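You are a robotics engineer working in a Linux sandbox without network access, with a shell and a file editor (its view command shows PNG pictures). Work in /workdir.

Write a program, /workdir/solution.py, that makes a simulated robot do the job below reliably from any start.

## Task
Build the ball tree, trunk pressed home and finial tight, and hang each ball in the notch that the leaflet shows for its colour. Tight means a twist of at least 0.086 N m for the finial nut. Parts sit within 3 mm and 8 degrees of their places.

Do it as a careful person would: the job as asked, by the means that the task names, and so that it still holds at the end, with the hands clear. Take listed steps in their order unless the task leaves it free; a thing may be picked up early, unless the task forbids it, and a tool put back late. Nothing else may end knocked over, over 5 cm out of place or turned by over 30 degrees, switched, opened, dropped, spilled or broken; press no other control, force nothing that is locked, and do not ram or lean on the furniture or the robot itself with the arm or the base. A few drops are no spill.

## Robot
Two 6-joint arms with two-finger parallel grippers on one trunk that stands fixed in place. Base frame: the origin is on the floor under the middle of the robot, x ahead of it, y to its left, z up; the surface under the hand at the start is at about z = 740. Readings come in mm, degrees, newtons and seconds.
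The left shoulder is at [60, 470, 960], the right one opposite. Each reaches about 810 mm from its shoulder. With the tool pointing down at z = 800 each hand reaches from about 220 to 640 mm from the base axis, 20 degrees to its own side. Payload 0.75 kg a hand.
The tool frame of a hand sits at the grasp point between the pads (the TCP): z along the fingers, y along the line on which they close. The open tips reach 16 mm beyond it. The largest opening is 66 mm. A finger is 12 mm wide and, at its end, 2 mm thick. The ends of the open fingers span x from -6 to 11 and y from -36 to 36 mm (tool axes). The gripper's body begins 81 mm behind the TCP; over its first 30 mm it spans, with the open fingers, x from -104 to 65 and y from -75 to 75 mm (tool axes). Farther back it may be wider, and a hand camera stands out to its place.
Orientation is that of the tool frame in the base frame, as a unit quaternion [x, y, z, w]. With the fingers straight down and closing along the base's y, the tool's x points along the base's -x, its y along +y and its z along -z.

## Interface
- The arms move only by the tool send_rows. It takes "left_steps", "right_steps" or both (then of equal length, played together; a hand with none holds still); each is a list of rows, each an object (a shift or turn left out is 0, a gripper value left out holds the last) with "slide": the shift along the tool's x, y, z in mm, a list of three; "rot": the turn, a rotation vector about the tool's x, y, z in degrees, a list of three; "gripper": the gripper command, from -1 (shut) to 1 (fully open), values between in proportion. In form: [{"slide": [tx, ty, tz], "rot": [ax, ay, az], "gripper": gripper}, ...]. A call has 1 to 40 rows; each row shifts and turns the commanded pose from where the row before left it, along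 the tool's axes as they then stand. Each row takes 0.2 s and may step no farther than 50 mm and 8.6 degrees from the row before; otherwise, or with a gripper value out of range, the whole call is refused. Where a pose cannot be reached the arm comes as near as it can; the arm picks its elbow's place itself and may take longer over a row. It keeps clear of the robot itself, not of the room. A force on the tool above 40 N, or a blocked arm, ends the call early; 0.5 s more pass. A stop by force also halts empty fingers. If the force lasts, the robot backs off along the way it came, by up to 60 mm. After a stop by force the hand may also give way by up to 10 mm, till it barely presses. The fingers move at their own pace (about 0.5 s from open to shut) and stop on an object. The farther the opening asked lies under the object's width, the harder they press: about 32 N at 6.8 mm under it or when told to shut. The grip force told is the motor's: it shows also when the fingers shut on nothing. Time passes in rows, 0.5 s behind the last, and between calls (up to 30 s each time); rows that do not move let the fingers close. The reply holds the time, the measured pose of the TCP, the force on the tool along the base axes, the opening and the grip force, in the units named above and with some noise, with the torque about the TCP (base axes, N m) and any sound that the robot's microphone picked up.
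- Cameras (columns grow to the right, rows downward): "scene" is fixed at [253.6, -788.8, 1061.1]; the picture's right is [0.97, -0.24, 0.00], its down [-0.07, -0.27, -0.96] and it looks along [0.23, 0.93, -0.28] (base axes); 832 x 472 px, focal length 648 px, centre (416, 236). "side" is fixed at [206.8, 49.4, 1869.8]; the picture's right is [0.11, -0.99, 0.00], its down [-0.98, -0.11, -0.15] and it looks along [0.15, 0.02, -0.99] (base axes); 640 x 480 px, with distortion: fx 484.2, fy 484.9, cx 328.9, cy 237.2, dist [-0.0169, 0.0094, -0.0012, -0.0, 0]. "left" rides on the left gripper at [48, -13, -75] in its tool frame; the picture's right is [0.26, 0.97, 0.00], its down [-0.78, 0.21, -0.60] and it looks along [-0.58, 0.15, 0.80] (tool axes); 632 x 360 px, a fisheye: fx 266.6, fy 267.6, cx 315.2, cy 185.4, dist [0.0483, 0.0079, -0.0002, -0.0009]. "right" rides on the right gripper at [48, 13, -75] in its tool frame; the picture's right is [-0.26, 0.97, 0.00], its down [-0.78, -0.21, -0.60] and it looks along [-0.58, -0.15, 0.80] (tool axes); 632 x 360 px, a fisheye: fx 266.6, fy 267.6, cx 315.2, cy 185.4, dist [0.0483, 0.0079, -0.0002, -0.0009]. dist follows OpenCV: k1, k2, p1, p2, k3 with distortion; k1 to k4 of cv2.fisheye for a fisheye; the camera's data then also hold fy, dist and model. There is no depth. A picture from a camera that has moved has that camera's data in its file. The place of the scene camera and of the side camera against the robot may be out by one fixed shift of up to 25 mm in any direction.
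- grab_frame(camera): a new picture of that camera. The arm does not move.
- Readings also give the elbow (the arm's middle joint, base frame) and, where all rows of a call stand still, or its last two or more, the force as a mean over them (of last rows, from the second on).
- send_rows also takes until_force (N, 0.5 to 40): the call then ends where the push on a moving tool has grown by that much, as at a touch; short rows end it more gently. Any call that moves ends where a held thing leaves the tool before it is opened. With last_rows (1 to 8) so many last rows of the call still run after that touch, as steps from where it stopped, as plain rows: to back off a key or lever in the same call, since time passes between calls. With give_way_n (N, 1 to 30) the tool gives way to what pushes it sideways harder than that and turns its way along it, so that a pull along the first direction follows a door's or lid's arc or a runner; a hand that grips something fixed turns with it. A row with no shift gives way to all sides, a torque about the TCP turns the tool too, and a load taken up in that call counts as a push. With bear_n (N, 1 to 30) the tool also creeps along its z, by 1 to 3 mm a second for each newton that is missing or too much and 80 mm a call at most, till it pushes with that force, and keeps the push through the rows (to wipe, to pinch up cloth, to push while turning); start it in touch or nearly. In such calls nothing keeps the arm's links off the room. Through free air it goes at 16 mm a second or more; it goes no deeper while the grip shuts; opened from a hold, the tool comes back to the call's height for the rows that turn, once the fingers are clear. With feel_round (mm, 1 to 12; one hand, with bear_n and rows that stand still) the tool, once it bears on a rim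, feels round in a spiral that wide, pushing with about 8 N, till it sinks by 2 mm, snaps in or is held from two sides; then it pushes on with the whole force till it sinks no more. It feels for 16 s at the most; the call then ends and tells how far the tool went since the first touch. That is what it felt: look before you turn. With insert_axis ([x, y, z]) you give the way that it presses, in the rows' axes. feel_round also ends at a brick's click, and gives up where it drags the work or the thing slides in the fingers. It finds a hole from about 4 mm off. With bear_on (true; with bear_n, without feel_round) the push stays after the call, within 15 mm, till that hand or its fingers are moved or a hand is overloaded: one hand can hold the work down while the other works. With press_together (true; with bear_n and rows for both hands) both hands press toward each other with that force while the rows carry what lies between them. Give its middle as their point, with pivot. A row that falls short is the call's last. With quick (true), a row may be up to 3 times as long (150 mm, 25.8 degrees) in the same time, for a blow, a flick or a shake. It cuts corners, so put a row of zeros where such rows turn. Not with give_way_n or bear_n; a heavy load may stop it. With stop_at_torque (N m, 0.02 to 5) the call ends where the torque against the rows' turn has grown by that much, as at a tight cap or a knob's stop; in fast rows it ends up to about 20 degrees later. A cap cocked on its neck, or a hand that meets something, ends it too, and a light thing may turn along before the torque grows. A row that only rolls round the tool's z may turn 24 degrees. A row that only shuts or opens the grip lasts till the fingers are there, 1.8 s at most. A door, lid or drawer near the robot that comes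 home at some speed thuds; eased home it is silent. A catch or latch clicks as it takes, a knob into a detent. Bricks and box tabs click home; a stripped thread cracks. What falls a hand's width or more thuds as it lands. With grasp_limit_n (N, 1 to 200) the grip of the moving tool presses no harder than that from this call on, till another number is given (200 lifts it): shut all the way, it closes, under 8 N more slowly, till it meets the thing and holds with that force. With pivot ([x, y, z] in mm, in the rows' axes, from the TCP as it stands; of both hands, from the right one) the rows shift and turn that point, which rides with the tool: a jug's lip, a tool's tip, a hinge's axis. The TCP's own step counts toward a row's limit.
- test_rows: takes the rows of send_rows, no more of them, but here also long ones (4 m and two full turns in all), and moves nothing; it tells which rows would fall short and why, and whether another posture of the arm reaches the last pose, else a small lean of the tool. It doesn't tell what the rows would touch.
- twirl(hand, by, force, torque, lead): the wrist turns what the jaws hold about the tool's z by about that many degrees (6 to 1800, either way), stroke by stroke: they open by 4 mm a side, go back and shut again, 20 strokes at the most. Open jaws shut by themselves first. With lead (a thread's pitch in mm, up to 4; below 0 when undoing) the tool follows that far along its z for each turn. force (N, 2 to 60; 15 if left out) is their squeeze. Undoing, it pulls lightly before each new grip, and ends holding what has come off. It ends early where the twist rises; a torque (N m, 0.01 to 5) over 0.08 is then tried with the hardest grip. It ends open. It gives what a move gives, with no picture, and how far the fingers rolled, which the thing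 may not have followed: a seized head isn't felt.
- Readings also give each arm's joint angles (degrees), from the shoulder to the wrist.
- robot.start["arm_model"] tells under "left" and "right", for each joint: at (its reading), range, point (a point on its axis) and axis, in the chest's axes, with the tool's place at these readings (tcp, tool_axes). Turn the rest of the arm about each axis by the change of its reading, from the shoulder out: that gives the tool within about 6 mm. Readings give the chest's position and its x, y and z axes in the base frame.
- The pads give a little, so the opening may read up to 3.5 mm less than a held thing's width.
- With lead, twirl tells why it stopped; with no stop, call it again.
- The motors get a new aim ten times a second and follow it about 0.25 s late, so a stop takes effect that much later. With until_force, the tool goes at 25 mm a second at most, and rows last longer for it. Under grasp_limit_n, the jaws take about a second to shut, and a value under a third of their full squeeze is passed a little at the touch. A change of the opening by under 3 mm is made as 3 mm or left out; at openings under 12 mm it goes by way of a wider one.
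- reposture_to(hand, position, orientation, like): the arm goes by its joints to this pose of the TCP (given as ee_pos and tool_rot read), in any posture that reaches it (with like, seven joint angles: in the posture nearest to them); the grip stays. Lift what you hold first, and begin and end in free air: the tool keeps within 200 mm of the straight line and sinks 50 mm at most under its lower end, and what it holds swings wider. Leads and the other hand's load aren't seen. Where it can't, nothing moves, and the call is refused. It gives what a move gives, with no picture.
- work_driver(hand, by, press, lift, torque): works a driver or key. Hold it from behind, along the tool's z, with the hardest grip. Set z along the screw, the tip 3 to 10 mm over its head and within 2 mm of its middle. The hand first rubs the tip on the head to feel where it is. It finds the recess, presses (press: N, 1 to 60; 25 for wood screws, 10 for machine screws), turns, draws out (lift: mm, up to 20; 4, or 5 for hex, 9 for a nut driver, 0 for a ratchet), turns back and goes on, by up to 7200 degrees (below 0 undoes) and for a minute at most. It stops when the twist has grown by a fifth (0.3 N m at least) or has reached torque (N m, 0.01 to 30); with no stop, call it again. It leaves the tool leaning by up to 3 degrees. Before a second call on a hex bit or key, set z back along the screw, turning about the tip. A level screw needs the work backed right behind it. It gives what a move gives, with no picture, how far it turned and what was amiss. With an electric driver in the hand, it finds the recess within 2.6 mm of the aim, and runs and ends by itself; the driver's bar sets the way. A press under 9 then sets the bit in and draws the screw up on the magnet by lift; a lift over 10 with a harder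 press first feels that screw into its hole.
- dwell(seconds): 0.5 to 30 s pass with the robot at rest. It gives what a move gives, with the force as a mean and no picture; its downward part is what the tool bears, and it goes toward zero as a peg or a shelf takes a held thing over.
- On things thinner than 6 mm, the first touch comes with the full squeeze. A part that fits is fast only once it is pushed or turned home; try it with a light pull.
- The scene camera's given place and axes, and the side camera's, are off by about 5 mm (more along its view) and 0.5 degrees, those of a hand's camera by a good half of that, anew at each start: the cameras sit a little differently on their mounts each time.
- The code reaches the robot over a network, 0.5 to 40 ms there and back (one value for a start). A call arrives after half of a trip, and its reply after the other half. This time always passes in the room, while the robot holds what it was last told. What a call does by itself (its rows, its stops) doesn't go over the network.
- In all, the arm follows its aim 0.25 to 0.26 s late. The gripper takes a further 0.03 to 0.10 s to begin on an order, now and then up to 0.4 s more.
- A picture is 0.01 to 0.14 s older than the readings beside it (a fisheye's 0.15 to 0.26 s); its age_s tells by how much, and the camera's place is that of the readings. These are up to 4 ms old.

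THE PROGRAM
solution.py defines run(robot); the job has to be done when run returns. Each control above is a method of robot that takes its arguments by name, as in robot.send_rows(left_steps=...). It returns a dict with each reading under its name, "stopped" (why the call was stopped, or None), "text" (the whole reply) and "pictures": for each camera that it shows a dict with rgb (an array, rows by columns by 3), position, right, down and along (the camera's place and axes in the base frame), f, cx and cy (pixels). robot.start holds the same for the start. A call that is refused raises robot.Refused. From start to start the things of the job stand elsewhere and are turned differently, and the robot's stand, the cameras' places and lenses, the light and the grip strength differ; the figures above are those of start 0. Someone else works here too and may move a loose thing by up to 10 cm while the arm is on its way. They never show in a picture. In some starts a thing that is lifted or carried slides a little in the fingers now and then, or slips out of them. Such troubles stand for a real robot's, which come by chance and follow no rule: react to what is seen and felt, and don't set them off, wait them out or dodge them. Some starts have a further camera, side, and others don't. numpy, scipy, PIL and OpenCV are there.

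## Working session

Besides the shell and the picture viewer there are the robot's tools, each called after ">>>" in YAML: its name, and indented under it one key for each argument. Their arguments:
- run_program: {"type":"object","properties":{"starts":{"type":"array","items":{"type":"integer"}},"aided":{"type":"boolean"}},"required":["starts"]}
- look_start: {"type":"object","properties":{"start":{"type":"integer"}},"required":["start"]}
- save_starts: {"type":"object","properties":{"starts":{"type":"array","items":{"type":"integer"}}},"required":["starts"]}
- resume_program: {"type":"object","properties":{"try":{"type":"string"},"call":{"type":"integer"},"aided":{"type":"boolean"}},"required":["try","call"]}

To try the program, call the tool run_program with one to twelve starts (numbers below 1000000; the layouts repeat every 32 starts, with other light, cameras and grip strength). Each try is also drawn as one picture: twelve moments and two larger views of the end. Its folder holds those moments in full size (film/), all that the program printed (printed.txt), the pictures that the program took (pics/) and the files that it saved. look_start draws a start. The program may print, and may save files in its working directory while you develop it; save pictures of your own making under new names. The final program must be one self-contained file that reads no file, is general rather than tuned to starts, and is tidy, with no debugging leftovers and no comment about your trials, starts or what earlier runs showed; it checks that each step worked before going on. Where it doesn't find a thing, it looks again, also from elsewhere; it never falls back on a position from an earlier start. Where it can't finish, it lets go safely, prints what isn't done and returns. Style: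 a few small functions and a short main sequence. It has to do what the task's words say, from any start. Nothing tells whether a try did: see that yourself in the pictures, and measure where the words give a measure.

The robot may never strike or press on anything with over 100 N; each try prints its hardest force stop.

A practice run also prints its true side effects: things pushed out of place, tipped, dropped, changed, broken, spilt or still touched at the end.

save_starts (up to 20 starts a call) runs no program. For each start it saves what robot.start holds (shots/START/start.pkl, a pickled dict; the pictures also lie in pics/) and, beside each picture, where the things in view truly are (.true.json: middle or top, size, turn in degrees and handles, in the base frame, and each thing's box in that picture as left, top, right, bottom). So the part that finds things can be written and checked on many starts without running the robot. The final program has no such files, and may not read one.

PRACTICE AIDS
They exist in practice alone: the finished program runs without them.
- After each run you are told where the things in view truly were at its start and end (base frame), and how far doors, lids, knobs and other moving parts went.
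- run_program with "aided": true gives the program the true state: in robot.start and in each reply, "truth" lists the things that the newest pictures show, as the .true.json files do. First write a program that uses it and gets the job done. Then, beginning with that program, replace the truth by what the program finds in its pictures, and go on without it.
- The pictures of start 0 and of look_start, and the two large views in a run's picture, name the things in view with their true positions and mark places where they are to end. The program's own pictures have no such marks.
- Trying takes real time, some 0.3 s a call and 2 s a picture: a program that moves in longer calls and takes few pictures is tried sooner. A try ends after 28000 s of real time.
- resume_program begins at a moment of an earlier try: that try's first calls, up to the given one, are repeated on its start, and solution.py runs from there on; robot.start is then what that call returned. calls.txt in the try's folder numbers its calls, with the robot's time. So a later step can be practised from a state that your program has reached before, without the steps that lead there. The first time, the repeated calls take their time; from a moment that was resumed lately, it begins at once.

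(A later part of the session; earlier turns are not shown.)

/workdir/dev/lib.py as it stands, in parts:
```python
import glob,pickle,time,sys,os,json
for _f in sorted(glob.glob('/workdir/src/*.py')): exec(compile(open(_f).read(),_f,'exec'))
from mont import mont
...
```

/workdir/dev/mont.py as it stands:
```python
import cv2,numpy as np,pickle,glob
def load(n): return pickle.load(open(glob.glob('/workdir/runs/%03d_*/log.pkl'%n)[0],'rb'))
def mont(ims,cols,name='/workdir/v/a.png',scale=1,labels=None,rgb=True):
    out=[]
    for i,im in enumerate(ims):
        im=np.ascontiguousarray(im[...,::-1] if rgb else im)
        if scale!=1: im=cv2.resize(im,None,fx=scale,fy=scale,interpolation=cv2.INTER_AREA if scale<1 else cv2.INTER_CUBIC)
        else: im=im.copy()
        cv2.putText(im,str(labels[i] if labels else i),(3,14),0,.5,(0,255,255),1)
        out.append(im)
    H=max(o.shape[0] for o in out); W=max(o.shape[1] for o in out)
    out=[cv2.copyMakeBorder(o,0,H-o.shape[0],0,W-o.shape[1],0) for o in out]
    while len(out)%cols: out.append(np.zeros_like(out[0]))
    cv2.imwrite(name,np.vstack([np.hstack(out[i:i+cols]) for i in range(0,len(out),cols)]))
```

```bash
cd /workdir; sed -i "s#glob.glob('/workdir/src/\*.py')#glob.glob(os.environ.get('SRC','/workdir/src')+'/*.py')#" dev/lib.py; export SRC=/workdir/old/src_042b; (timeout 560 python3 dev/dry3.py "[3,0,4,5,9,13,23]" > /tmp/d1o.txt 2>&1 &) ; timeout 560 python3 dev/dry3.py "[30,1,2,22,27,28,29]" > /tmp/d2o.txt 2>&1; sleep 15; cat /tmp/d1o.txt /tmp/d2o.txt
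```

```text
3 | baL32>32Tq68 baL32>32Tq65 fiL0>0T fiL37>44T baL0>0Tq78 blR0>0T blR0>0T way-2/236 yeR0>0T 66s
0 blL39>39T yeL54>54T | baL8>8Tq74 baL16>16Tq76 fiL0>0T fiL45>36T baL0>0Tq77 reR15>15T reR38>46H crL22>22T crL47>50H way-2/67 crR61>48H yeR37>37T 75s
4 | baL0>0Tq79 baL0>0Tq83 fiL30>51T fiL22>37T blR7>7H crR34>34T crR38>46H 44s
5 | baL0>0Tq92 baL0>0Tq75 fiL37>44T baL0>0Tq75 way-0/65 blR39>63H crR0>0H yeR38>46H 43s
9 | baL16>16Tq74 baL8>8Tq80 fiL30>51T fiL0>15T reR30>53~0/19 way-2/83 peek crR0>0H reR39>38H blR36>49~0/9 yeR0>0T 55s
13 | baL0>0Tq92 baL0>0Tq88 fiL0>0T fiL37>44T ROOM blR16>16H reR34>34T reR42>53H reR0>0H blL40>17~0/10 peek crR2>2T crR42>53H 63s
23 | baL16>16Tq72 baL8>8Tq74 fiL0>0T fiL37>44T fiL4>15T reR0>0T blR42>55T blR29>29T blR42>55T crR2>2T crR49>46H 57s
30 | baL0>0Tq80 baL0>0Tq82 fiL30>51T fiL0>15T reR36>36H blR0>0H blL16>26~0/10 crR15>15H 51s
1 crL26>26T blL40>40T | baL16>16Tq72 arL8>8T baL8>8Tq77 fiL10>10T fiL37>44T fiL10>7T reR22>22H reR0>0H blL16>26~0/10 way4/139 yeR39>38H yeR49>46H 88s
2 yeL26>26H | baL0>0Tq88 baL0>0Tq84 ROOM reL0>0H fiL30>30T fiL37>44T baL0>0Tq107 reR0>0H blL15>15H blL2>2T blL49>48H crR0>0H crR7>7H 112s
22 | baL0>0Tq97 arL8>8T baL0>0Tq93 fiL23>23T fiL45>36T fiL4>15T reR0>0H yeR0>0H 46s
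27 | baL24>24Tq75 baL0>0Tq75 fiL0>0T fiL45>36T fiL0>15T fiL0>0T blR0>0H blL16>26~0/10 yeR29>29T yeL42>62H 50s
28 | baL0>0Tq96 baL0>0Tq91 fiL30>51T fiL0>15T blR16>16T blR16>16T 41s
29 yeL30>30H | baL0>0Tq79 baL0>0Tq83 fiL0>0T fiL37>44T reR30>30H blR0>0H crR0>0H crR0>0H 55s
```

```bash
cd /workdir; for r in 033 034 035 036 037 038 039 042; do echo -n "$r: "; ls -d runs/${r}_* 2>/dev/null | sed 's/.*start//' | awk '{printf "%d ", $1%32}'; echo; done
```

```text
033: 
034: 0 1 13 17 2 23 3 5 
035: 0 10 12 14 17 3 4 9 
036: 
037: 0 10 15 16 19 24 25 26 
038: 6 7 8 11 18 20 21 22 
039: 1 2 22 27 28 29 30 31 
042: 0 3 4 5 9 13 23 30 
```

>>> run_program:
  starts: [67,76,78,81,74,79,89,71]
  aided: true

```text
start 67: the program ran to its end; ended at 2900 s after 1856 calls; force stops 0; side effects: none; picture: runs/043_start67/film.png
truly, at the start (base frame, mm): tree base middle [479.0, 58.0, 754.0], turned -82.0 degrees; notched arm middle [415.0, 213.0, 747.0], turned -1.0 degrees; green bead middle [292.0, 101.0, 756.0], turned -50.0 degrees; red ball middle [361.0, 71.0, 782.0], turned 174.0 degrees; red ball middle [345.0, -34.0, 782.0], turned -37.0 degrees; cream ball middle [543.0, -114.0, 782.0], turned -60.0 degrees; cream ball middle [269.0, -3.0, 782.0], turned 155.0 degrees; notched arm middle [464.0, 288.0, 747.0], turned -178.0 degrees; green bead middle [246.0, 314.0, 756.0], turned -47.0 degrees; blue ball middle [313.0, -428.0, 782.0], turned 131.0 degrees; blue ball middle [396.0, -352.0, 782.0], turned -9.0 degrees; yellow ball middle [535.0, -196.0, 782.0], turned -170.0 degrees; yellow ball middle [462.0, -65.0, 782.0], turned 118.0 degrees; tree trunk middle [370.0, 409.0, 856.0], turned -100.0 degrees; finial nut middle [527.0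, 376.0, 753.0], turned -69.0 degrees; ball board middle [370.0, -260.0, 750.0], turned -90.0 degrees
truly, at the end (base frame, mm): tree base middle [448.0, 283.0, 754.0], turned -57.0 degrees; notched arm middle [448.0, 282.0, 871.0], turned 33.0 degrees; green bead middle [448.0, 282.0, 894.0], turned 32.0 degrees; red ball middle [389.0, 244.0, 833.0], turned 33.0 degrees; red ball middle [507.0, 319.0, 833.0], turned -146.0 degrees; cream ball middle [551.0, 348.0, 833.0], turned 32.0 degrees; cream ball middle [346.0, 218.0, 833.0], turned -149.0 degrees; notched arm middle [448.0, 282.0, 917.0], turned 122.0 degrees; green bead middle [448.0, 282.0, 940.0], turned -58.0 degrees; blue ball middle [486.0, 222.0, 879.0], turned -58.0 degrees; blue ball middle [412.0, 342.0, 879.0], turned 121.0 degrees; yellow ball middle [512.0, 180.0, 879.0], turned -58.0 degrees; yellow ball middle [384.0, 387.0, 879.0], turned 123.0 degrees; tree trunk middle [448.0, 283.0, 858.0], turned -57.0 degrees; finial nut middle [448.0, 283.0, 973.0], turned -94.0 degrees; trunk block middle [369.0, 409.0, 753.0], turned -100.0 degrees
Trouble: the yellow ball is not where it was.
Trouble: the yellow ball is not where it was.
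Trouble: the yellow ball is not where it was.
Trouble: the yellow ball is not where it was.
Trouble: the yellow ball is not where it was.
The tree is built and all balls hang.

start 76: the program ran to its end; ended at 2866 s after 1960 calls; force stops 0; side effects: none; picture: runs/043_start76/film.png
truly, at the start (base frame, mm): tree base middle [529.0, 180.0, 754.0], turned -30.0 degrees; notched arm middle [676.0, 474.0, 747.0], turned 86.0 degrees; green bead middle [295.0, 576.0, 756.0], turned -134.0 degrees; red ball middle [374.0, -203.0, 782.0], turned 29.0 degrees; red ball middle [353.0, -132.0, 782.0], turned 10.0 degrees; cream ball middle [461.0, -86.0, 790.0], turned 0.0 degrees; cream ball middle [491.0, -232.0, 782.0], turned -132.0 degrees; notched arm middle [423.0, 475.0, 747.0], turned 6.0 degrees; green bead middle [474.0, 364.0, 756.0], turned -39.0 degrees; blue ball middle [389.0, 237.0, 782.0], turned 111.0 degrees; blue ball middle [355.0, 87.0, 782.0], turned 100.0 degrees; yellow ball middle [357.0, 156.0, 782.0], turned 102.0 degrees; yellow ball middle [641.0, -20.0, 757.0], turned 12.0 degrees; tree trunk middle [476.0, 576.0, 856.0], turned -80.0 degrees; finial nut middle [321.0, 297.0, 753.0], turned 69.0 degrees; ball board middle [432.0, -49.0, 750.0], turned -93.0 degrees
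truly, at the end (base frame, mm): tree base middle [481.0, 444.0, 754.0], turned -33.0 degrees; notched arm middle [481.0, 444.0, 917.0], turned 145.0 degrees; green bead middle [481.0, 444.0, 940.0], turned -125.0 degrees; red ball middle [520.0, 502.0, 833.0], turned -124.0 degrees; red ball middle [442.0, 387.0, 833.0], turned -123.0 degrees; cream ball middle [413.0, 345.0, 833.0], turned 55.0 degrees; cream ball middle [549.0, 545.0, 833.0], turned -124.0 degrees; notched arm middle [481.0, 444.0, 871.0], turned -124.0 degrees; green bead middle [481.0, 444.0, 894.0], turned -34.0 degrees; blue ball middle [425.0, 483.0, 879.0], turned 146.0 degrees; blue ball middle [539.0, 405.0, 879.0], turned 144.0 degrees; yellow ball middle [381.0, 513.0, 879.0], turned 144.0 degrees; yellow ball middle [582.0, 374.0, 879.0], turned 144.0 degrees; tree trunk middle [481.0, 444.0, 858.0], turned 146.0 degrees; finial nut middle [481.0, 444.0, 973.0], turned -173.0 degrees; trunk block middle [475.0, 576.0, 753.0], turned -80.0 degrees
Trouble: the yellow ball is in the way.
The tree is built and all balls hang.

start 78: the program ran to its end; ended at 2438 s after 1664 calls; force stops 0; side effects: none; picture: runs/043_start78/film.png
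truly, at the start (base frame, mm): tree base middle [452.0, 200.0, 754.0], turned 172.0 degrees; notched arm middle [460.0, 364.0, 747.0], turned 168.0 degrees; green bead middle [270.0, 573.0, 756.0], turned -43.0 degrees; red ball middle [598.0, 151.0, 782.0], turned -150.0 degrees; red ball middle [505.0, 59.0, 782.0], turned 34.0 degrees; cream ball middle [419.0, 45.0, 782.0], turned -177.0 degrees; cream ball middle [454.0, -206.0, 756.0], turned -82.0 degrees; notched arm middle [406.0, 460.0, 747.0], turned 5.0 degrees; green bead middle [540.0, 667.0, 756.0], turned 80.0 degrees; blue ball middle [349.0, -185.0, 782.0], turned 156.0 degrees; blue ball middle [576.0, -44.0, 782.0], turned -79.0 degrees; yellow ball middle [251.0, -200.0, 756.0], turned -83.0 degrees; yellow ball middle [241.0, 142.0, 782.0], turned -44.0 degrees; tree trunk middle [441.0, 557.0, 856.0], turned -93.0 degrees; finial nut middle [553.0, 539.0, 753.0], turned -60.0 degrees; ball board middle [349.0, -61.0, 750.0], turned -89.0 degrees
truly, at the end (base frame, mm): tree base middle [401.0, 311.0, 754.0], turned 121.0 degrees; notched arm middle [401.0, 311.0, 871.0], turned -149.0 degrees; green bead middle [401.0, 311.0, 894.0], turned -59.0 degrees; red ball middle [341.0, 277.0, 833.0], turned -149.0 degrees; red ball middle [460.0, 347.0, 833.0], turned -148.0 degrees; cream ball middle [504.0, 374.0, 833.0], turned -149.0 degrees; cream ball middle [298.0, 248.0, 833.0], turned -149.0 degrees; notched arm middle [401.0, 311.0, 917.0], turned -59.0 degrees; green bead middle [401.0, 311.0, 940.0], turned 31.0 degrees; blue ball middle [437.0, 250.0, 879.0], turned 121.0 degrees; blue ball middle [365.0, 372.0, 879.0], turned -59.0 degrees; yellow ball middle [339.0, 417.0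, 879.0], turned -60.0 degrees; yellow ball middle [464.0, 206.0, 879.0], turned -60.0 degrees; tree trunk middle [401.0, 311.0, 858.0], turned -149.0 degrees; finial nut middle [401.0, 311.0, 973.0], turned -5.0 degrees; trunk block middle [441.0, 557.0, 753.0], turned -93.0 degrees
The tree is built and all balls hang.

start 81: the program ran to its end; ended at 2676 s after 1741 calls; force stops 0; side effects: none; picture: runs/043_start81/film.png
truly, at the start (base frame, mm): tree base middle [367.0, 216.0, 754.0], turned 108.0 degrees; notched arm middle [329.0, 351.0, 747.0], turned 2.0 degrees; green bead middle [216.0, 628.0, 756.0], turned -119.0 degrees; red ball middle [281.0, -254.0, 782.0], turned -105.0 degrees; red ball middle [244.0, 59.0, 782.0], turned 132.0 degrees; cream ball middle [248.0, -224.0, 758.0], turned -103.0 degrees; cream ball middle [218.0, -146.0, 791.0], turned 0.0 degrees; notched arm middle [345.0, 424.0, 747.0], turned 4.0 degrees; green bead middle [533.0, 408.0, 756.0], turned -85.0 degrees; blue ball middle [311.0, 69.0, 782.0], turned -180.0 degrees; blue ball middle [453.0, 23.0, 782.0], turned -17.0 degrees; yellow ball middle [510.0, 270.0, 782.0], turned 0.0 degrees; yellow ball middle [488.0, -159.0, 782.0], turned 59.0 degrees; tree trunk middle [345.0, 514.0, 856.0], turned -89.0 degrees; finial nut middle [207.0, 271.0, 753.0], turned -97.0 degrees; ball board middle [320.0, -110.0, 750.0], turned -90.0 degrees
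truly, at the end (base frame, mm): tree base middle [500.0, 503.0, 754.0], turned 153.0 degrees; notched arm middle [500.0, 503.0, 871.0], turned 62.0 degrees; green bead middle [500.0, 503.0, 940.0], turned -29.0 degrees; red ball middle [532.0, 566.0, 833.0], turned -119.0 degrees; red ball middle [468.0, 442.0, 833.0], turned 63.0 degrees; cream ball middle [556.0, 611.0, 833.0], turned 64.0 degrees; cream ball middle [444.0, 395.0, 833.0], turned -118.0 degrees; notched arm middle [500.0, 503.0, 917.0], turned -29.0 degrees; green bead middle [500.0, 503.0, 894.0], turned -29.0 degrees; blue ball middle [439.0, 537.0, 879.0], turned 151.0 degrees; blue ball middle [562.0, 470.0, 879.0], turned -29.0 degrees; yellow ball middle [393.0, 562.0, 879.0], turned -29.0 degrees; yellow ball middle [607.0, 444.0, 879.0], turned -30.0 degrees; tree trunk middle [500.0, 503.0, 858.0], turned -118.0 degrees; finial nut middle [500.0, 503.0, 973.0], turned -89.0 degrees; trunk block middle [345.0, 514.0, 753.0], turned -88.0 degrees
Trouble: the arm is not where it was.
The tree is built and all balls hang.

start 74: the program ran to its end; ended at 2229 s after 1521 calls; force stops 0; side effects: none; picture: runs/043_start74/film.png
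truly, at the start (base frame, mm): tree base middle [548.0, 291.0, 754.0], turned 74.0 degrees; notched arm middle [293.0, 435.0, 747.0], turned 5.0 degrees; green bead middle [225.0, 332.0, 756.0], turned 140.0 degrees; red ball middle [367.0, 129.0, 756.0], turned 93.0 degrees; red ball middle [498.0, 102.0, 782.0], turned 42.0 degrees; cream ball middle [305.0, 270.0, 782.0], turned -174.0 degrees; cream ball middle [405.0, 220.0, 782.0], turned 55.0 degrees; notched arm middle [431.0, 533.0, 747.0], turned -1.0 degrees; green bead middle [420.0, 303.0, 756.0], turned -166.0 degrees; blue ball middle [508.0, 11.0, 782.0], turned -79.0 degrees; blue ball middle [286.0, 115.0, 782.0], turned -94.0 degrees; yellow ball middle [365.0, -141.0, 782.0], turned -167.0 degrees; yellow ball middle [233.0, 236.0, 782.0], turned -136.0 degrees; tree trunk middle [412.0, 655.0, 856.0], turned -62.0 degrees; finial nut middle [291.0, 667.0, 753.0], turned 12.0 degrees; ball board middle [320.0, -10.0, 750.0], turned -90.0 degrees
truly, at the end (base frame, mm): tree base middle [473.0, 478.0, 754.0], turned 143.0 degrees; notched arm middle [473.0, 477.0, 917.0], turned -38.0 degrees; green bead middle [473.0, 477.0, 940.0], turned -128.0 degrees; red ball middle [516.0, 533.0, 833.0], turned 53.0 degrees; red ball middle [431.0, 423.0, 833.0], turned 53.0 degrees; cream ball middle [399.0, 380.0, 833.0], turned 53.0 degrees; cream ball middle [547.0, 574.0, 833.0], turned 53.0 degrees; notched arm middle [473.0, 477.0, 871.0], turned -127.0 degrees; green bead middle [473.0, 477.0, 894.0], turned 143.0 degrees; blue ball middle [529.0, 434.0, 879.0], turned -35.0 degrees; blue ball middle [418.0, 520.0, 879.0], turned -38.0 degrees; yellow ball middle [569.0, 403.0, 879.0],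 turned -35.0 degrees; yellow ball middle [378.0, 551.0, 879.0], turned -38.0 degrees; tree trunk middle [473.0, 478.0, 858.0], turned -37.0 degrees; finial nut middle [473.0, 478.0, 973.0], turned -94.0 degrees; trunk block middle [411.0, 654.0, 753.0], turned -62.0 degrees
The tree is built and all balls hang.

start 79: the program ran to its end; ended at 2576 s after 1773 calls; force stops 0; side effects: none; picture: runs/043_start79/film.png
truly, at the start (base frame, mm): tree base middle [323.0, 207.0, 754.0], turned -119.0 degrees; notched arm middle [469.0, 376.0, 747.0], turned 178.0 degrees; green bead middle [376.0, 586.0, 756.0], turned -54.0 degrees; red ball middle [540.0, 212.0, 782.0], turned 169.0 degrees; red ball middle [460.0, 133.0, 782.0], turned -94.0 degrees; cream ball middle [373.0, 88.0, 757.0], turned 51.0 degrees; cream ball middle [305.0, -186.0, 782.0], turned -81.0 degrees; notched arm middle [389.0, 465.0, 747.0], turned -5.0 degrees; green bead middle [287.0, 587.0, 756.0], turned 160.0 degrees; blue ball middle [260.0, 65.0, 782.0], turned -47.0 degrees; blue ball middle [455.0, -174.0, 782.0], turned -12.0 degrees; yellow ball middle [471.0, 218.0, 782.0], turned 20.0 degrees; yellow ball middle [633.0, 132.0, 782.0], turned -98.0 degrees; tree trunk middle [512.0, 584.0, 856.0], turned -70.0 degrees; finial nut middle [252.0, 367.0, 753.0], turned 85.0 degrees; ball board middle [358.0, -51.0, 750.0], turned -88.0 degrees
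truly, at the end (base frame, mm): tree base middle [479.0, 433.0, 754.0], turned -38.0 degrees; notched arm middle [478.0, 433.0, 871.0], turned -130.0 degrees; green bead middle [478.0, 433.0, 894.0], turned -40.0 degrees; red ball middle [434.0, 381.0, 833.0], turned 48.0 degrees; red ball middle [523.0, 487.0, 833.0], turned 50.0 degrees; cream ball middle [556.0, 527.0, 833.0], turned -131.0 degrees; cream ball middle [401.0, 339.0, 833.0], turned 49.0 degrees; notched arm middle [478.0, 433.0, 917.0], turned -40.0 degrees; green bead middle [478.0, 433.0, 940.0], turned 140.0 degrees; blue ball middle [424.0, 479.0, 879.0], turned -40.0 degrees; blue ball middle [531.0, 389.0, 879.0], turned -40.0 degrees; yellow ball middle [385.0, 512.0, 879.0], turned 140.0 degrees; yellow ball middle [572.0, 357.0, 879.0], turned -41.0 degrees; tree trunk middle [479.0, 433.0, 858.0], turned -39.0 degrees; finial nut middle [479.0, 433.0, 973.0], turned 65.0 degrees; trunk block middle [511.0, 584.0, 753.0], turned -70.0 degrees
The tree is built and all balls hang.

start 89: the program ran to its end; ended at 2644 s after 1730 calls; force stops 0; side effects: none; picture: runs/043_start89/film.png
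truly, at the start (base frame, mm): tree base middle [405.0, 110.0, 754.0], turned -45.0 degrees; notched arm middle [538.0, 272.0, 747.0], turned -179.0 degrees; green bead middle [339.0, 259.0, 756.0], turned 109.0 degrees; red ball middle [546.0, -14.0, 782.0], turned 4.0 degrees; red ball middle [408.0, -310.0, 782.0], turned 58.0 degrees; cream ball middle [439.0, -24.0, 757.0], turned -62.0 degrees; cream ball middle [350.0, -33.0, 782.0], turned -79.0 degrees; notched arm middle [640.0, 455.0, 747.0], turned -81.0 degrees; green bead middle [333.0, 349.0, 756.0], turned 125.0 degrees; blue ball middle [257.0, 114.0, 782.0], turned 158.0 degrees; blue ball middle [262.0, -22.0, 782.0], turned 117.0 degrees; yellow ball middle [484.0, -303.0, 782.0], turned -22.0 degrees; yellow ball middle [296.0, -298.0, 782.0], turned -27.0 degrees; tree trunk middle [444.0, 475.0, 856.0], turned -86.0 degrees; finial nut middle [265.0, 418.0, 753.0], turned 167.0 degrees; ball board middle [370.0, -160.0, 750.0], turned -90.0 degrees
truly, at the end (base frame, mm): tree base middle [435.0, 329.0, 754.0], turned -48.0 degrees; notched arm middle [435.0, 329.0, 871.0], turned -139.0 degrees; green bead middle [435.0, 329.0, 894.0], turned 130.0 degrees; red ball middle [381.0, 282.0, 833.0], turned 42.0 degrees; red ball middle [487.0, 375.0, 833.0], turned -138.0 degrees; cream ball middle [526.0, 409.0, 833.0], turned -139.0 degrees; cream ball middle [343.0, 250.0, 833.0], turned -139.0 degrees; notched arm middle [435.0, 329.0, 917.0], turned -50.0 degrees; green bead middle [435.0, 329.0, 940.0], turned 130.0 degrees; blue ball middle [390.0, 383.0, 879.0], turned -50.0 degrees; blue ball middle [481.0, 274.0, 879.0], turned -50.0 degrees; yellow ball middle [513.0, 236.0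, 879.0], turned -50.0 degrees; yellow ball middle [357.0, 423.0, 879.0], turned 129.0 degrees; tree trunk middle [435.0, 329.0, 858.0], turned -139.0 degrees; finial nut middle [435.0, 329.0, 973.0], turned 87.0 degrees; trunk block middle [444.0, 475.0, 753.0], turned -86.0 degrees
The tree is built and all balls hang.

start 71: the program ran to its end; ended at 2962 s after 2002 calls; force stops 1, the hardest at 40 N; side effects: none; picture: runs/043_start71/film.png
truly, at the start (base frame, mm): tree base middle [401.0, 39.0, 754.0], turned -89.0 degrees; notched arm middle [594.0, 245.0, 747.0], turned 73.0 degrees; green bead middle [445.0, 271.0, 756.0], turned -6.0 degrees; red ball middle [274.0, 90.0, 782.0], turned -125.0 degrees; red ball middle [569.0, -101.0, 782.0], turned 61.0 degrees; cream ball middle [468.0, 175.0, 782.0], turned -24.0 degrees; cream ball middle [298.0, -326.0, 782.0], turned -148.0 degrees; notched arm middle [342.0, 351.0, 747.0], turned -1.0 degrees; green bead middle [319.0, 279.0, 756.0], turned 122.0 degrees; blue ball middle [329.0, 163.0, 782.0], turned -93.0 degrees; blue ball middle [547.0, 35.0, 782.0], turned -65.0 degrees; yellow ball middle [283.0, 19.0, 782.0], turned 71.0 degrees; yellow ball middle [482.0, -324.0, 782.0], turned 177.0 degrees; tree trunk middle [408.0, 511.0, 856.0], turned -88.0 degrees; finial nut middle [275.0, 520.0, 753.0], turned -128.0 degrees; ball board middle [370.0, -160.0, 750.0], turned -90.0 degrees
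truly, at the end (base frame, mm): tree base middle [519.0, 321.0, 754.0], turned -142.0 degrees; notched arm middle [519.0, 321.0, 871.0], turned -143.0 degrees; green bead middle [519.0, 321.0, 894.0], turned 127.0 degrees; red ball middle [465.0, 279.0, 833.0], turned 37.0 degrees; red ball middle [577.0, 363.0, 833.0], turned -143.0 degrees; cream ball middle [422.0, 248.0, 833.0], turned -143.0 degrees; cream ball middle [615.0, 394.0, 833.0], turned -143.0 degrees; notched arm middle [520.0, 321.0, 917.0], turned 127.0 degrees; green bead middle [520.0, 321.0, 940.0], turned 127.0 degrees; blue ball middle [562.0, 266.0, 879.0], turned 127.0 degrees; blue ball middle [477.0, 378.0, 879.0], turned -53.0 degrees; yellow ball middle [446.0, 417.0, 879.0], turned 127.0 degrees; yellow ball middle [594.0, 225.0, 879.0], turned 128.0 degrees; tree trunk middle [519.0, 321.0, 858.0], turned 128.0 degrees; finial nut middle [519.0, 321.0, 973.0], turned 76.0 degrees; trunk block middle [408.0, 511.0, 753.0], turned -88.0 degrees
Trouble: the left hand was stopped.
Trouble: the arm is not where it was.
The tree is built and all balls hang.
```

```bash
cd /workdir; rm -rf runs/043*/pics; python3 dev/hung.py 043; grep -n -B14 -A6 "STOP" runs/043_start71/out.txt | cut -c1-200; grep -n -B8 -A8 ">> Trouble: the arm" runs/043_start71/out.txt runs/043_start81/out.txt -h | cut -c1-200
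```

```text
67 -0,-1,+0 y+1(+4) t1(1) | +1,-0,+0 y+0(+0) t1(0) | +0,-1,+0 y-1(+0) t1(0) | -2,-0,+0 y+0(+1) t0(0) | +0,+0,+0 y+0(+4) t0(0) | -0,-1,+0 y-1(+1) t2(1) | -2,+2,+0 y-2(-1) t2(0) | +1,-1,+0 y+1(+0) t0(0)
71 +2,+1,+0 y+0(-1) t4(3) | +1,+0,+0 y+0(+0) t1(1) | -1,-0,+0 y+0(+0) t1(0) | -1,+1,+0 y+0(-3) t1(1) | -2,+1,+0 y+0(+3) t0(1) | -1,-0,+0 y+0(+0) t1(0) | -1,-1,+0 y+0(-1) t0(1) | -1,-1,+0 y+1(+1) t2(2)
74 -2,-1,+0 y+0(+3) t1(0) | +1,+1,+0 y+3(+0) t1(1) | +0,+1,+0 y+0(-1) t0(0) | -2,-0,+0 y+0(+0) t1(1) | +1,+1,+0 y+0(+0) t1(1) | -0,+0,+0 y+0(+5) t1(2) | +0,-1,+0 y+0(-1) t0(1) | -1,+1,+0 y+3(+1) t0(0)
76 -0,-0,+0 y+0(-1) t0(0) | -0,-1,+0 y-1(+0) t1(1) | -0,-0,+0 y+0(-3) t1(0) | -1,+1,+0 y-1(-3) t0(1) | -1,-0,+0 y+1(-1) t1(1) | -2,+0,+0 y+1(-3) t1(0) | -2,-1,+0 y-1(+0) t2(1) | +1,-1,+0 y-1(+1) t1(0)
78 -1,-0,+0 y+1(+4) t0(3) | +1,+1,+0 y+0(+2) t1(0) | -1,+1,+0 y+0(+0) t0(1) | +1,+1,+0 y-1(-2) t2(1) | -1,-2,+0 y+0(+2) t5(4) | +1,-1,+0 y+0(+0) t1(0) | -1,-1,+0 y+0(+0) t0(0) | +0,-0,+0 y-1(+0) t2(1)
79 -2,-0,+0 y-2(+0) t1(1) | -1,+0,+0 y+0(+0) t0(0) | +0,-1,+0 y-1(-1) t0(0) | +0,+1,+0 y+0(+2) t1(0) | +0,-0,+0 y+0(-3) t1(0) | +1,+1,+0 y+0(+0) t0(0) | -0,+1,+0 y-1(+0) t3(2) | -1,+2,+0 y-1(+0) t2(1)
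81 -1,-0,+0 y+1(+3) t0(0) | +0,+1,+0 y+0(+0) t1(2) | -0,+1,+0 y+2(+3) t0(0) | +0,-0,+0 y+0(-1) t0(0) | +1,+1,+0 y-1(-1) t3(2) | -0,+0,+0 y+0(+1) t1(1) | -0,-1,+0 y+0(-2) t0(0) | +0,+0,+0 y-1(+0) t1(0)
89 +2,+0,+0 y+1(+4) t1(1) | +0,+0,+0 y+0(+0) t1(1) | -1,-1,+0 y+0(+0) t2(2) | -1,-0,+0 y+0(-1) t1(1) | -1,-1,+0 y+1(-1) t1(0) | +2,-0,+0 y+0(+0) t1(0) | -1,-1,+0 y+0(+0) t1(0) | +0,+1,+0 y-1(+0) t0(0)
153-[526 797s]    found base [-0.1  0.2 -0.2] 0.7deg true-5-4-0 y178 t0
154-[526 797s]    entry 0.65 [ 0.3 -0.  -0.1]
155-[526 797s]   examined arm true-5-4-0 y89 t0
156-[526 797s] MOVE_TREE  cpu90
157-[532 812s]    locate base 0.58 [404.7  40.  768.2] x29 z(10>0)
158-[532 812s]    sight base 0.62/0.9 0.81/1.0 [-0. -0. -0.] 0.1deg 
159-[532 812s]    found base [0.9 0.3 0.2] 0.2deg true-6-4-0 y178 t0
160-[532 812s]   examined base true-6-4-0 y178 t0
161-[532 812s]  PICK base left HALF_TREE_GRIPS cost173 lean24>24 to table [540. 520. 768.] x60 z(0>0)
162-[535 822s]    sight base 0.52/0.8 0.43/0.4 0.36/0.9 [-0.2 -0.1 -0.7] 0.3deg 
163-[542 829s]    creep [ 0.1  0.4 -1.5] n6 [-0.5  0.6  1.6] 
164-[550 837s]    load 0.43 max0.44/16 [-2.9  1.4  0.4] 1.2deg w8.9 true-6-3-1 y179 t1
165-[550 837s]   picked true-6-3-1 y179 t1
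166-[550 837s]  PUT base left HALF_TREE_GRIPS cost157 lean22>23 to table [540. 520. 768.] x60 z(0>0)
167:[551 843s] STOP stopped in row 18 (left hand): the force on the tool passed its limit at 40 N (the readings are from after the stop); the commanded pose is now the measured one [-7.3, 3.0, -12.2] 
168-[551 843s] >> Trouble: the left hand was stopped.
169-[551 843s]  PUT base left HALF_TREE_GRIPS cost156 lean20>23 to table [525. 325. 768.] x40 z(0>0)
170-[554 850s]    load 0.56 max0.73/2 [-3.3 -0.8  2.1] 1.3deg w8.9 true-2-6-0 y-140 t3
171-[563 859s]    creep [ 0.3 -0.4  0.4] n4 [ 2.9 -0.7 -8.1] 
172-[571 866s]    creep [-2.   1.3  3.1] n8 [ -8.7   2.7 -11.5] STUCK
173-[581 880s]    locate base 0.57 [522.1 328.  768.4] x5 z(39>0)
513-[1810 2654s]  PICK yellow ball left RING_GRIPS cost26 lean22>22 to arm [597.2 230.7 905.7] x128 z(88>0)
514-[1813 2658s]    sight yellow ball 0.80/1.0 0.79/1.0 [-0.7 -0.  -1.1] 0.2deg 
515-[1820 2666s]    creep [-0.5 -0.7 -0.7] n6 [-4.7  5.2  1.9] 
516-[1828 2675s]    load 0.78 max0.83/16 [ 0.4  0.5 -1.3] 1.4deg w28.9 true-5-2-0 y-136 t2
517-[1828 2675s]   picked true-5-2-0 y-136 t2
518-[1828 2675s]  PUT yellow ball left RING_GRIPS cost16 lean23>23 to arm [597.2 230.7 905.7] x128 z(88>0)
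519-[1832 2683s]    load 0.78 max0.86/2 [ 0.1 -0.2 -0.1] 0.6deg w28.9 true-4-7+1 y-52 t0
520-[1832 2683s]    sight arm 0.20/0.0 0.00/0.0 0.00/0.0 0.00/0.0 0.20/0.0 [-0.  -0.2 -0.9] 0.1deg FAILED
521:[1832 2683s] >> Trouble: the arm is not where it was.
522-[1832 2683s] LOOK AGAIN
523-[1835 2690s]    load 0.10 max0.44/72 [ 0.7  0.5 -0.8] 39.7deg w28.5 true+0-5+1 y35 t10
524-[1838 2695s]    load 0.44 max0.98/2 [-0.1  0.  -0. ] 0.2deg w28.5 true-1-7+1 y30 t30
525-[1841 2701s]    load 0.43 max0.97/2 [ 0.2 -0.1 -0.2] 0.1deg w28.5 true-4-5-1 y17 t40
526-[1844 2705s]    load 0.41 max0.43/72 [ 1.8  0.1 -0.1] 0.5deg w28.5 true-1-4-0 y47 t17
527-[1847 2711s]    load 0.51 max0.52/17 [-0.3 -0.2 -0.3] 0.5deg w28.5 true-3-3-1 y-10 t1
528-[1850 2717s]    load 0.44 max0.78/2 [-0.2  0.1  0.3] 0.3deg w28.5 true-2-4+1 y-75 t41
529-[1853 2727s]    load 0.15 max0.47/17 [-0.9  0.4 -1.7] 4.8deg w27.4 true-5-4+2 y61 t25
--
390-[1376 2060s]  PICK cream ball left RING_GRIPS cost41 lean26>21 to arm [565.1 611.4 856.7] x62 z(84>0)
391-[1379 2065s]    sight cream ball 0.78/1.0 0.78/1.0 [-0.3  0.3 -0.3] 1.0deg 
392-[1386 2073s]    creep [-0.2 -0.1  0.1] n6 [ 2.  -3.3  0.2] 
393-[1391 2079s]    load 0.77 max0.77/16 [ 0.3  0.2 -0.4] 0.8deg w30.1 true-7+1+0 y89 t17
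394-[1391 2079s]   picked true-7+1+0 y89 t17
395-[1391 2079s]  PUT cream ball left RING_GRIPS cost17 lean28>21 to arm [565.1 611.4 856.7] x62 z(84>0)
396-[1396 2097s]    load 0.81 max0.90/2 [ 0.1 -0.2  0.1] 0.5deg w30.1 true-8-1+2 y-118 t1
397-[1396 2097s]    sight arm 0.20/0.0 0.00/0.0 0.00/0.0 0.20/0.0 0.00/0.0 [-0.1 -0.8  1.1] 0.4deg FAILED
398:[1396 2097s] >> Trouble: the arm is not where it was.
399-[1396 2097s] LOOK AGAIN
400-[1399 2106s]    load 0.83 max0.92/2 [-0. -0.  0.] 0.2deg w30.1 true-8-1-0 y-148 t30
401-[1402 2110s]    load 0.74 max0.84/2 [ 0.1 -0.1 -0.2] 0.2deg w30.1 true-9-1+1 y-153 t17
402-[1405 2116s]    load 0.84 max0.94/2 [-0.1 -0.   0.1] 0.2deg w30.1 true-8-0+0 y-167 t16
403-[1408 2120s]    load 0.80 max0.89/2 [-0.   0.1  0.1] 0.2deg w30.1 true-8-0-0 y-136 t22
404-[1411 2125s]    load 0.88 max0.96/2 [-0.2  0.  -0. ] 0.3deg w30.1 true-7-1-1 y167 t34
405-[1414 2132s]    load 0.72 max0.83/2 [-0.1  0.1 -0.1] 0.3deg w30.1 true-9-0+1 y101 t18
406-[1417 2142s]    load 0.84 max0.89/2 [-0.   0.1  0.4] 0.3deg w30.1 true-7-0+1 y-128 t9
```

```bash
cd /workdir; n=$(grep -n ">> Trouble" runs/043_start67/out.txt | head -1 | cut -d: -f1); m=$(grep -n ">> Trouble" runs/043_start67/out.txt | tail -1 | cut -d: -f1); sed -n "$((n-22)),$((m+22))p" runs/043_start67/out.txt | grep -v "creep" | cut -c1-170
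```

```text
[1539 2326s]  PUT cream ball left RING_GRIPS cost5 lean2>1 to arm [550.5 343.3 861.5] x-149 z(-131>0)
[1544 2341s]    load 0.72 max0.88/2 [-0.4  0.  -0.1] 0.9deg w29.9 true-0+6-0 y33 t0
[1547 2343s]    load 0.77 max0.97/2 [-0.1 -0.1  0.2] 0.2deg w29.9 true+0+7-1 y32 t1
[1550 2346s]    load 0.77 max0.98/2 [ 0.1  0.  -0.1] 0.2deg w29.9 true-2+5-1 y33 t0
[1550 2346s]    sight arm 0.83/0.0 0.00/0.0 0.00/0.0 0.82/0.1 [-0.7  0.7 -2.1] 0.5deg 
[1550 2346s]    aimed 0.83/70 [-0.2 -0.3 -2.2] yaw-0.5 dy -3 -3 -3
[1574 2368s]    notch 0.64 held r+0 p+0 side-0.00 -> roll-0.3 pitch-0.2 yaw+0 along-0.0 side+0.07 dz+0.8 t1
[1581 2379s]    locate base 0.67 [446.  282.  768.6] x59 z(-156>0)
[1581 2379s]    sight base 0.71/0.3 0.65/0.4 [ 0. -0. -0.] 0.1deg 
[1581 2379s]    found base [ 0.6 -0.4  0.8] 0.1deg true+2+1-1 y-57 t0
[1581 2379s]    entry 0.52 [0.1 0.5 0.4]
[1581 2379s]    share 0.53
[1581 2379s]   examined cream ball true+0+5-1 y32 t1
[1581 2379s] BRING yellow ball cpu262
[1588 2402s]    locate yellow ball 0.70 [455.6 -68.6 808.1] x120 z(34>0)
[1588 2402s]    share 0.71
[1588 2402s]   examined yellow ball true+7+4+1 y118 t0
[1588 2402s]  PICK yellow ball left RING_GRIPS cost45 lean37>37 to arm [385.  387.3 905.8] x120 z(-131>0)
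[1592 2416s]    sight yellow ball 0.07/1.0 0.07/1.0 [0. 0. 0.] 0.0deg FAILED
[1592 2416s] >> Trouble: the yellow ball is not where it was.
[1600 2435s]    locate yellow ball 0.70 [455.7 -68.7 808.5] x120 z(9>0)
[1600 2435s]    share 0.71
[1600 2435s]   examined yellow ball true+6+4+0 y118 t0
[1600 2435s]  PICK yellow ball left RING_GRIPS cost60 lean40>40 to arm [385.  387.3 905.8] x120 z(-131>0)
[1604 2448s]    sight yellow ball 0.13/1.0 0.12/1.0 [0. 0. 0.] 0.0deg FAILED
[1604 2448s] >> Trouble: the yellow ball is not where it was.
[1612 2467s]    locate yellow ball 0.69 [455.6 -68.9 808.6] x120 z(3>0)
[1612 2467s]    share 0.71
[1612 2467s]   examined yellow ball true+7+4+0 y118 t0
[1612 2467s]  PICK yellow ball left RING_GRIPS cost93 lean33>33 to arm [385.  387.3 905.8] x120 z(-131>0)
[1616 2481s]    sight yellow ball 0.16/1.0 0.16/1.0 [0. 0. 0.] 0.0deg FAILED
[1616 2481s] >> Trouble: the yellow ball is not where it was.
[1624 2500s]    locate yellow ball 0.70 [455.5 -68.8 808.5] x120 z(-24>0)
[1624 2500s]    share 0.72
[1624 2500s]   examined yellow ball true+7+4+1 y118 t0
[1624 2500s]  PICK yellow ball left RING_GRIPS cost106 lean37>37 to arm [385.  387.3 905.8] x120 z(-131>0)
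[1628 2515s]    sight yellow ball 0.08/1.0 0.08/1.0 [0. 0. 0.] 0.0deg FAILED
[1628 2515s] >> Trouble: the yellow ball is not where it was.
[1636 2534s]    locate yellow ball 0.72 [455.9 -68.8 808.3] x121 z(6>0)
[1636 2534s]    share 0.69
[1636 2534s]   examined yellow ball true+6+4+1 y118 t0
[1636 2534s]  PICK yellow ball left RING_GRIPS cost118 lean33>33 to arm [385.  387.3 905.8] x120 z(-131>0)
[1640 2549s]    sight yellow ball 0.12/1.0 0.10/1.0 [0. 0. 0.] 0.0deg FAILED
[1640 2549s] >> Trouble: the yellow ball is not where it was.
[1648 2568s]    locate yellow ball 0.70 [455.5 -68.6 808.2] x121 z(45>0)
[1648 2568s]    share 0.71
[1648 2568s]   examined yellow ball true+7+4+1 y118 t0
[1648 2568s]  PICK yellow ball right RING_GRIPS cost51 lean0>0 to table [300.  10. 809.] x-45 z(0>0)
[1651 2589s]    sight yellow ball 0.54/1.0 0.55/1.0 [ 0.4 -0.7 -1.1] 1.8deg 
[1664 2604s]    load 0.62 max0.69/16 [-0.2 -0.5 -0.4] 1.5deg w29.5 true+6+4+1 y118 t0
[1664 2604s]   picked true+6+4+1 y118 t0
[1664 2604s]  PUT yellow ball right RING_GRIPS cost41 lean1>1 to table [300.  10. 809.] x135 z(0>0)
[1667 2608s]    load 0.67 max0.91/2 [ 0.1  0.  -0.1] 0.5deg w29.5 true+10+9+1 y132 t0
[1692 2646s]    locate yellow ball 0.58 [296.1  24.9 808.5] x127 z(48>0)
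[1692 2646s]    share 0.65
[1692 2646s]   examined yellow ball true+14-5+0 y132 t0
[1692 2646s]  PICK yellow ball left RING_GRIPS cost11 lean0>0 to arm [385.  387.3 905.8] x120 z(-131>0)
[1695 2654s]    sight yellow ball 0.51/1.0 0.50/1.0 [-1.7 -0.3 -0. ] 2.0deg 
[1707 2668s]    load 0.65 max0.66/16 [-0.4 -0.2  0.6] 1.2deg w29.2 true+15-5+1 y131 t0
[1707 2668s]   picked true+15-5+1 y131 t0
[1707 2668s]  PUT yellow ball left RING_GRIPS cost8 lean3>3 to arm [385.  387.3 905.8] x120 z(-131>0)
[1712 2684s]    load 0.67 max0.83/2 [ 0.4  0.1 -0.1] 0.8deg w29.2 true-3-3-1 y124 t0
```

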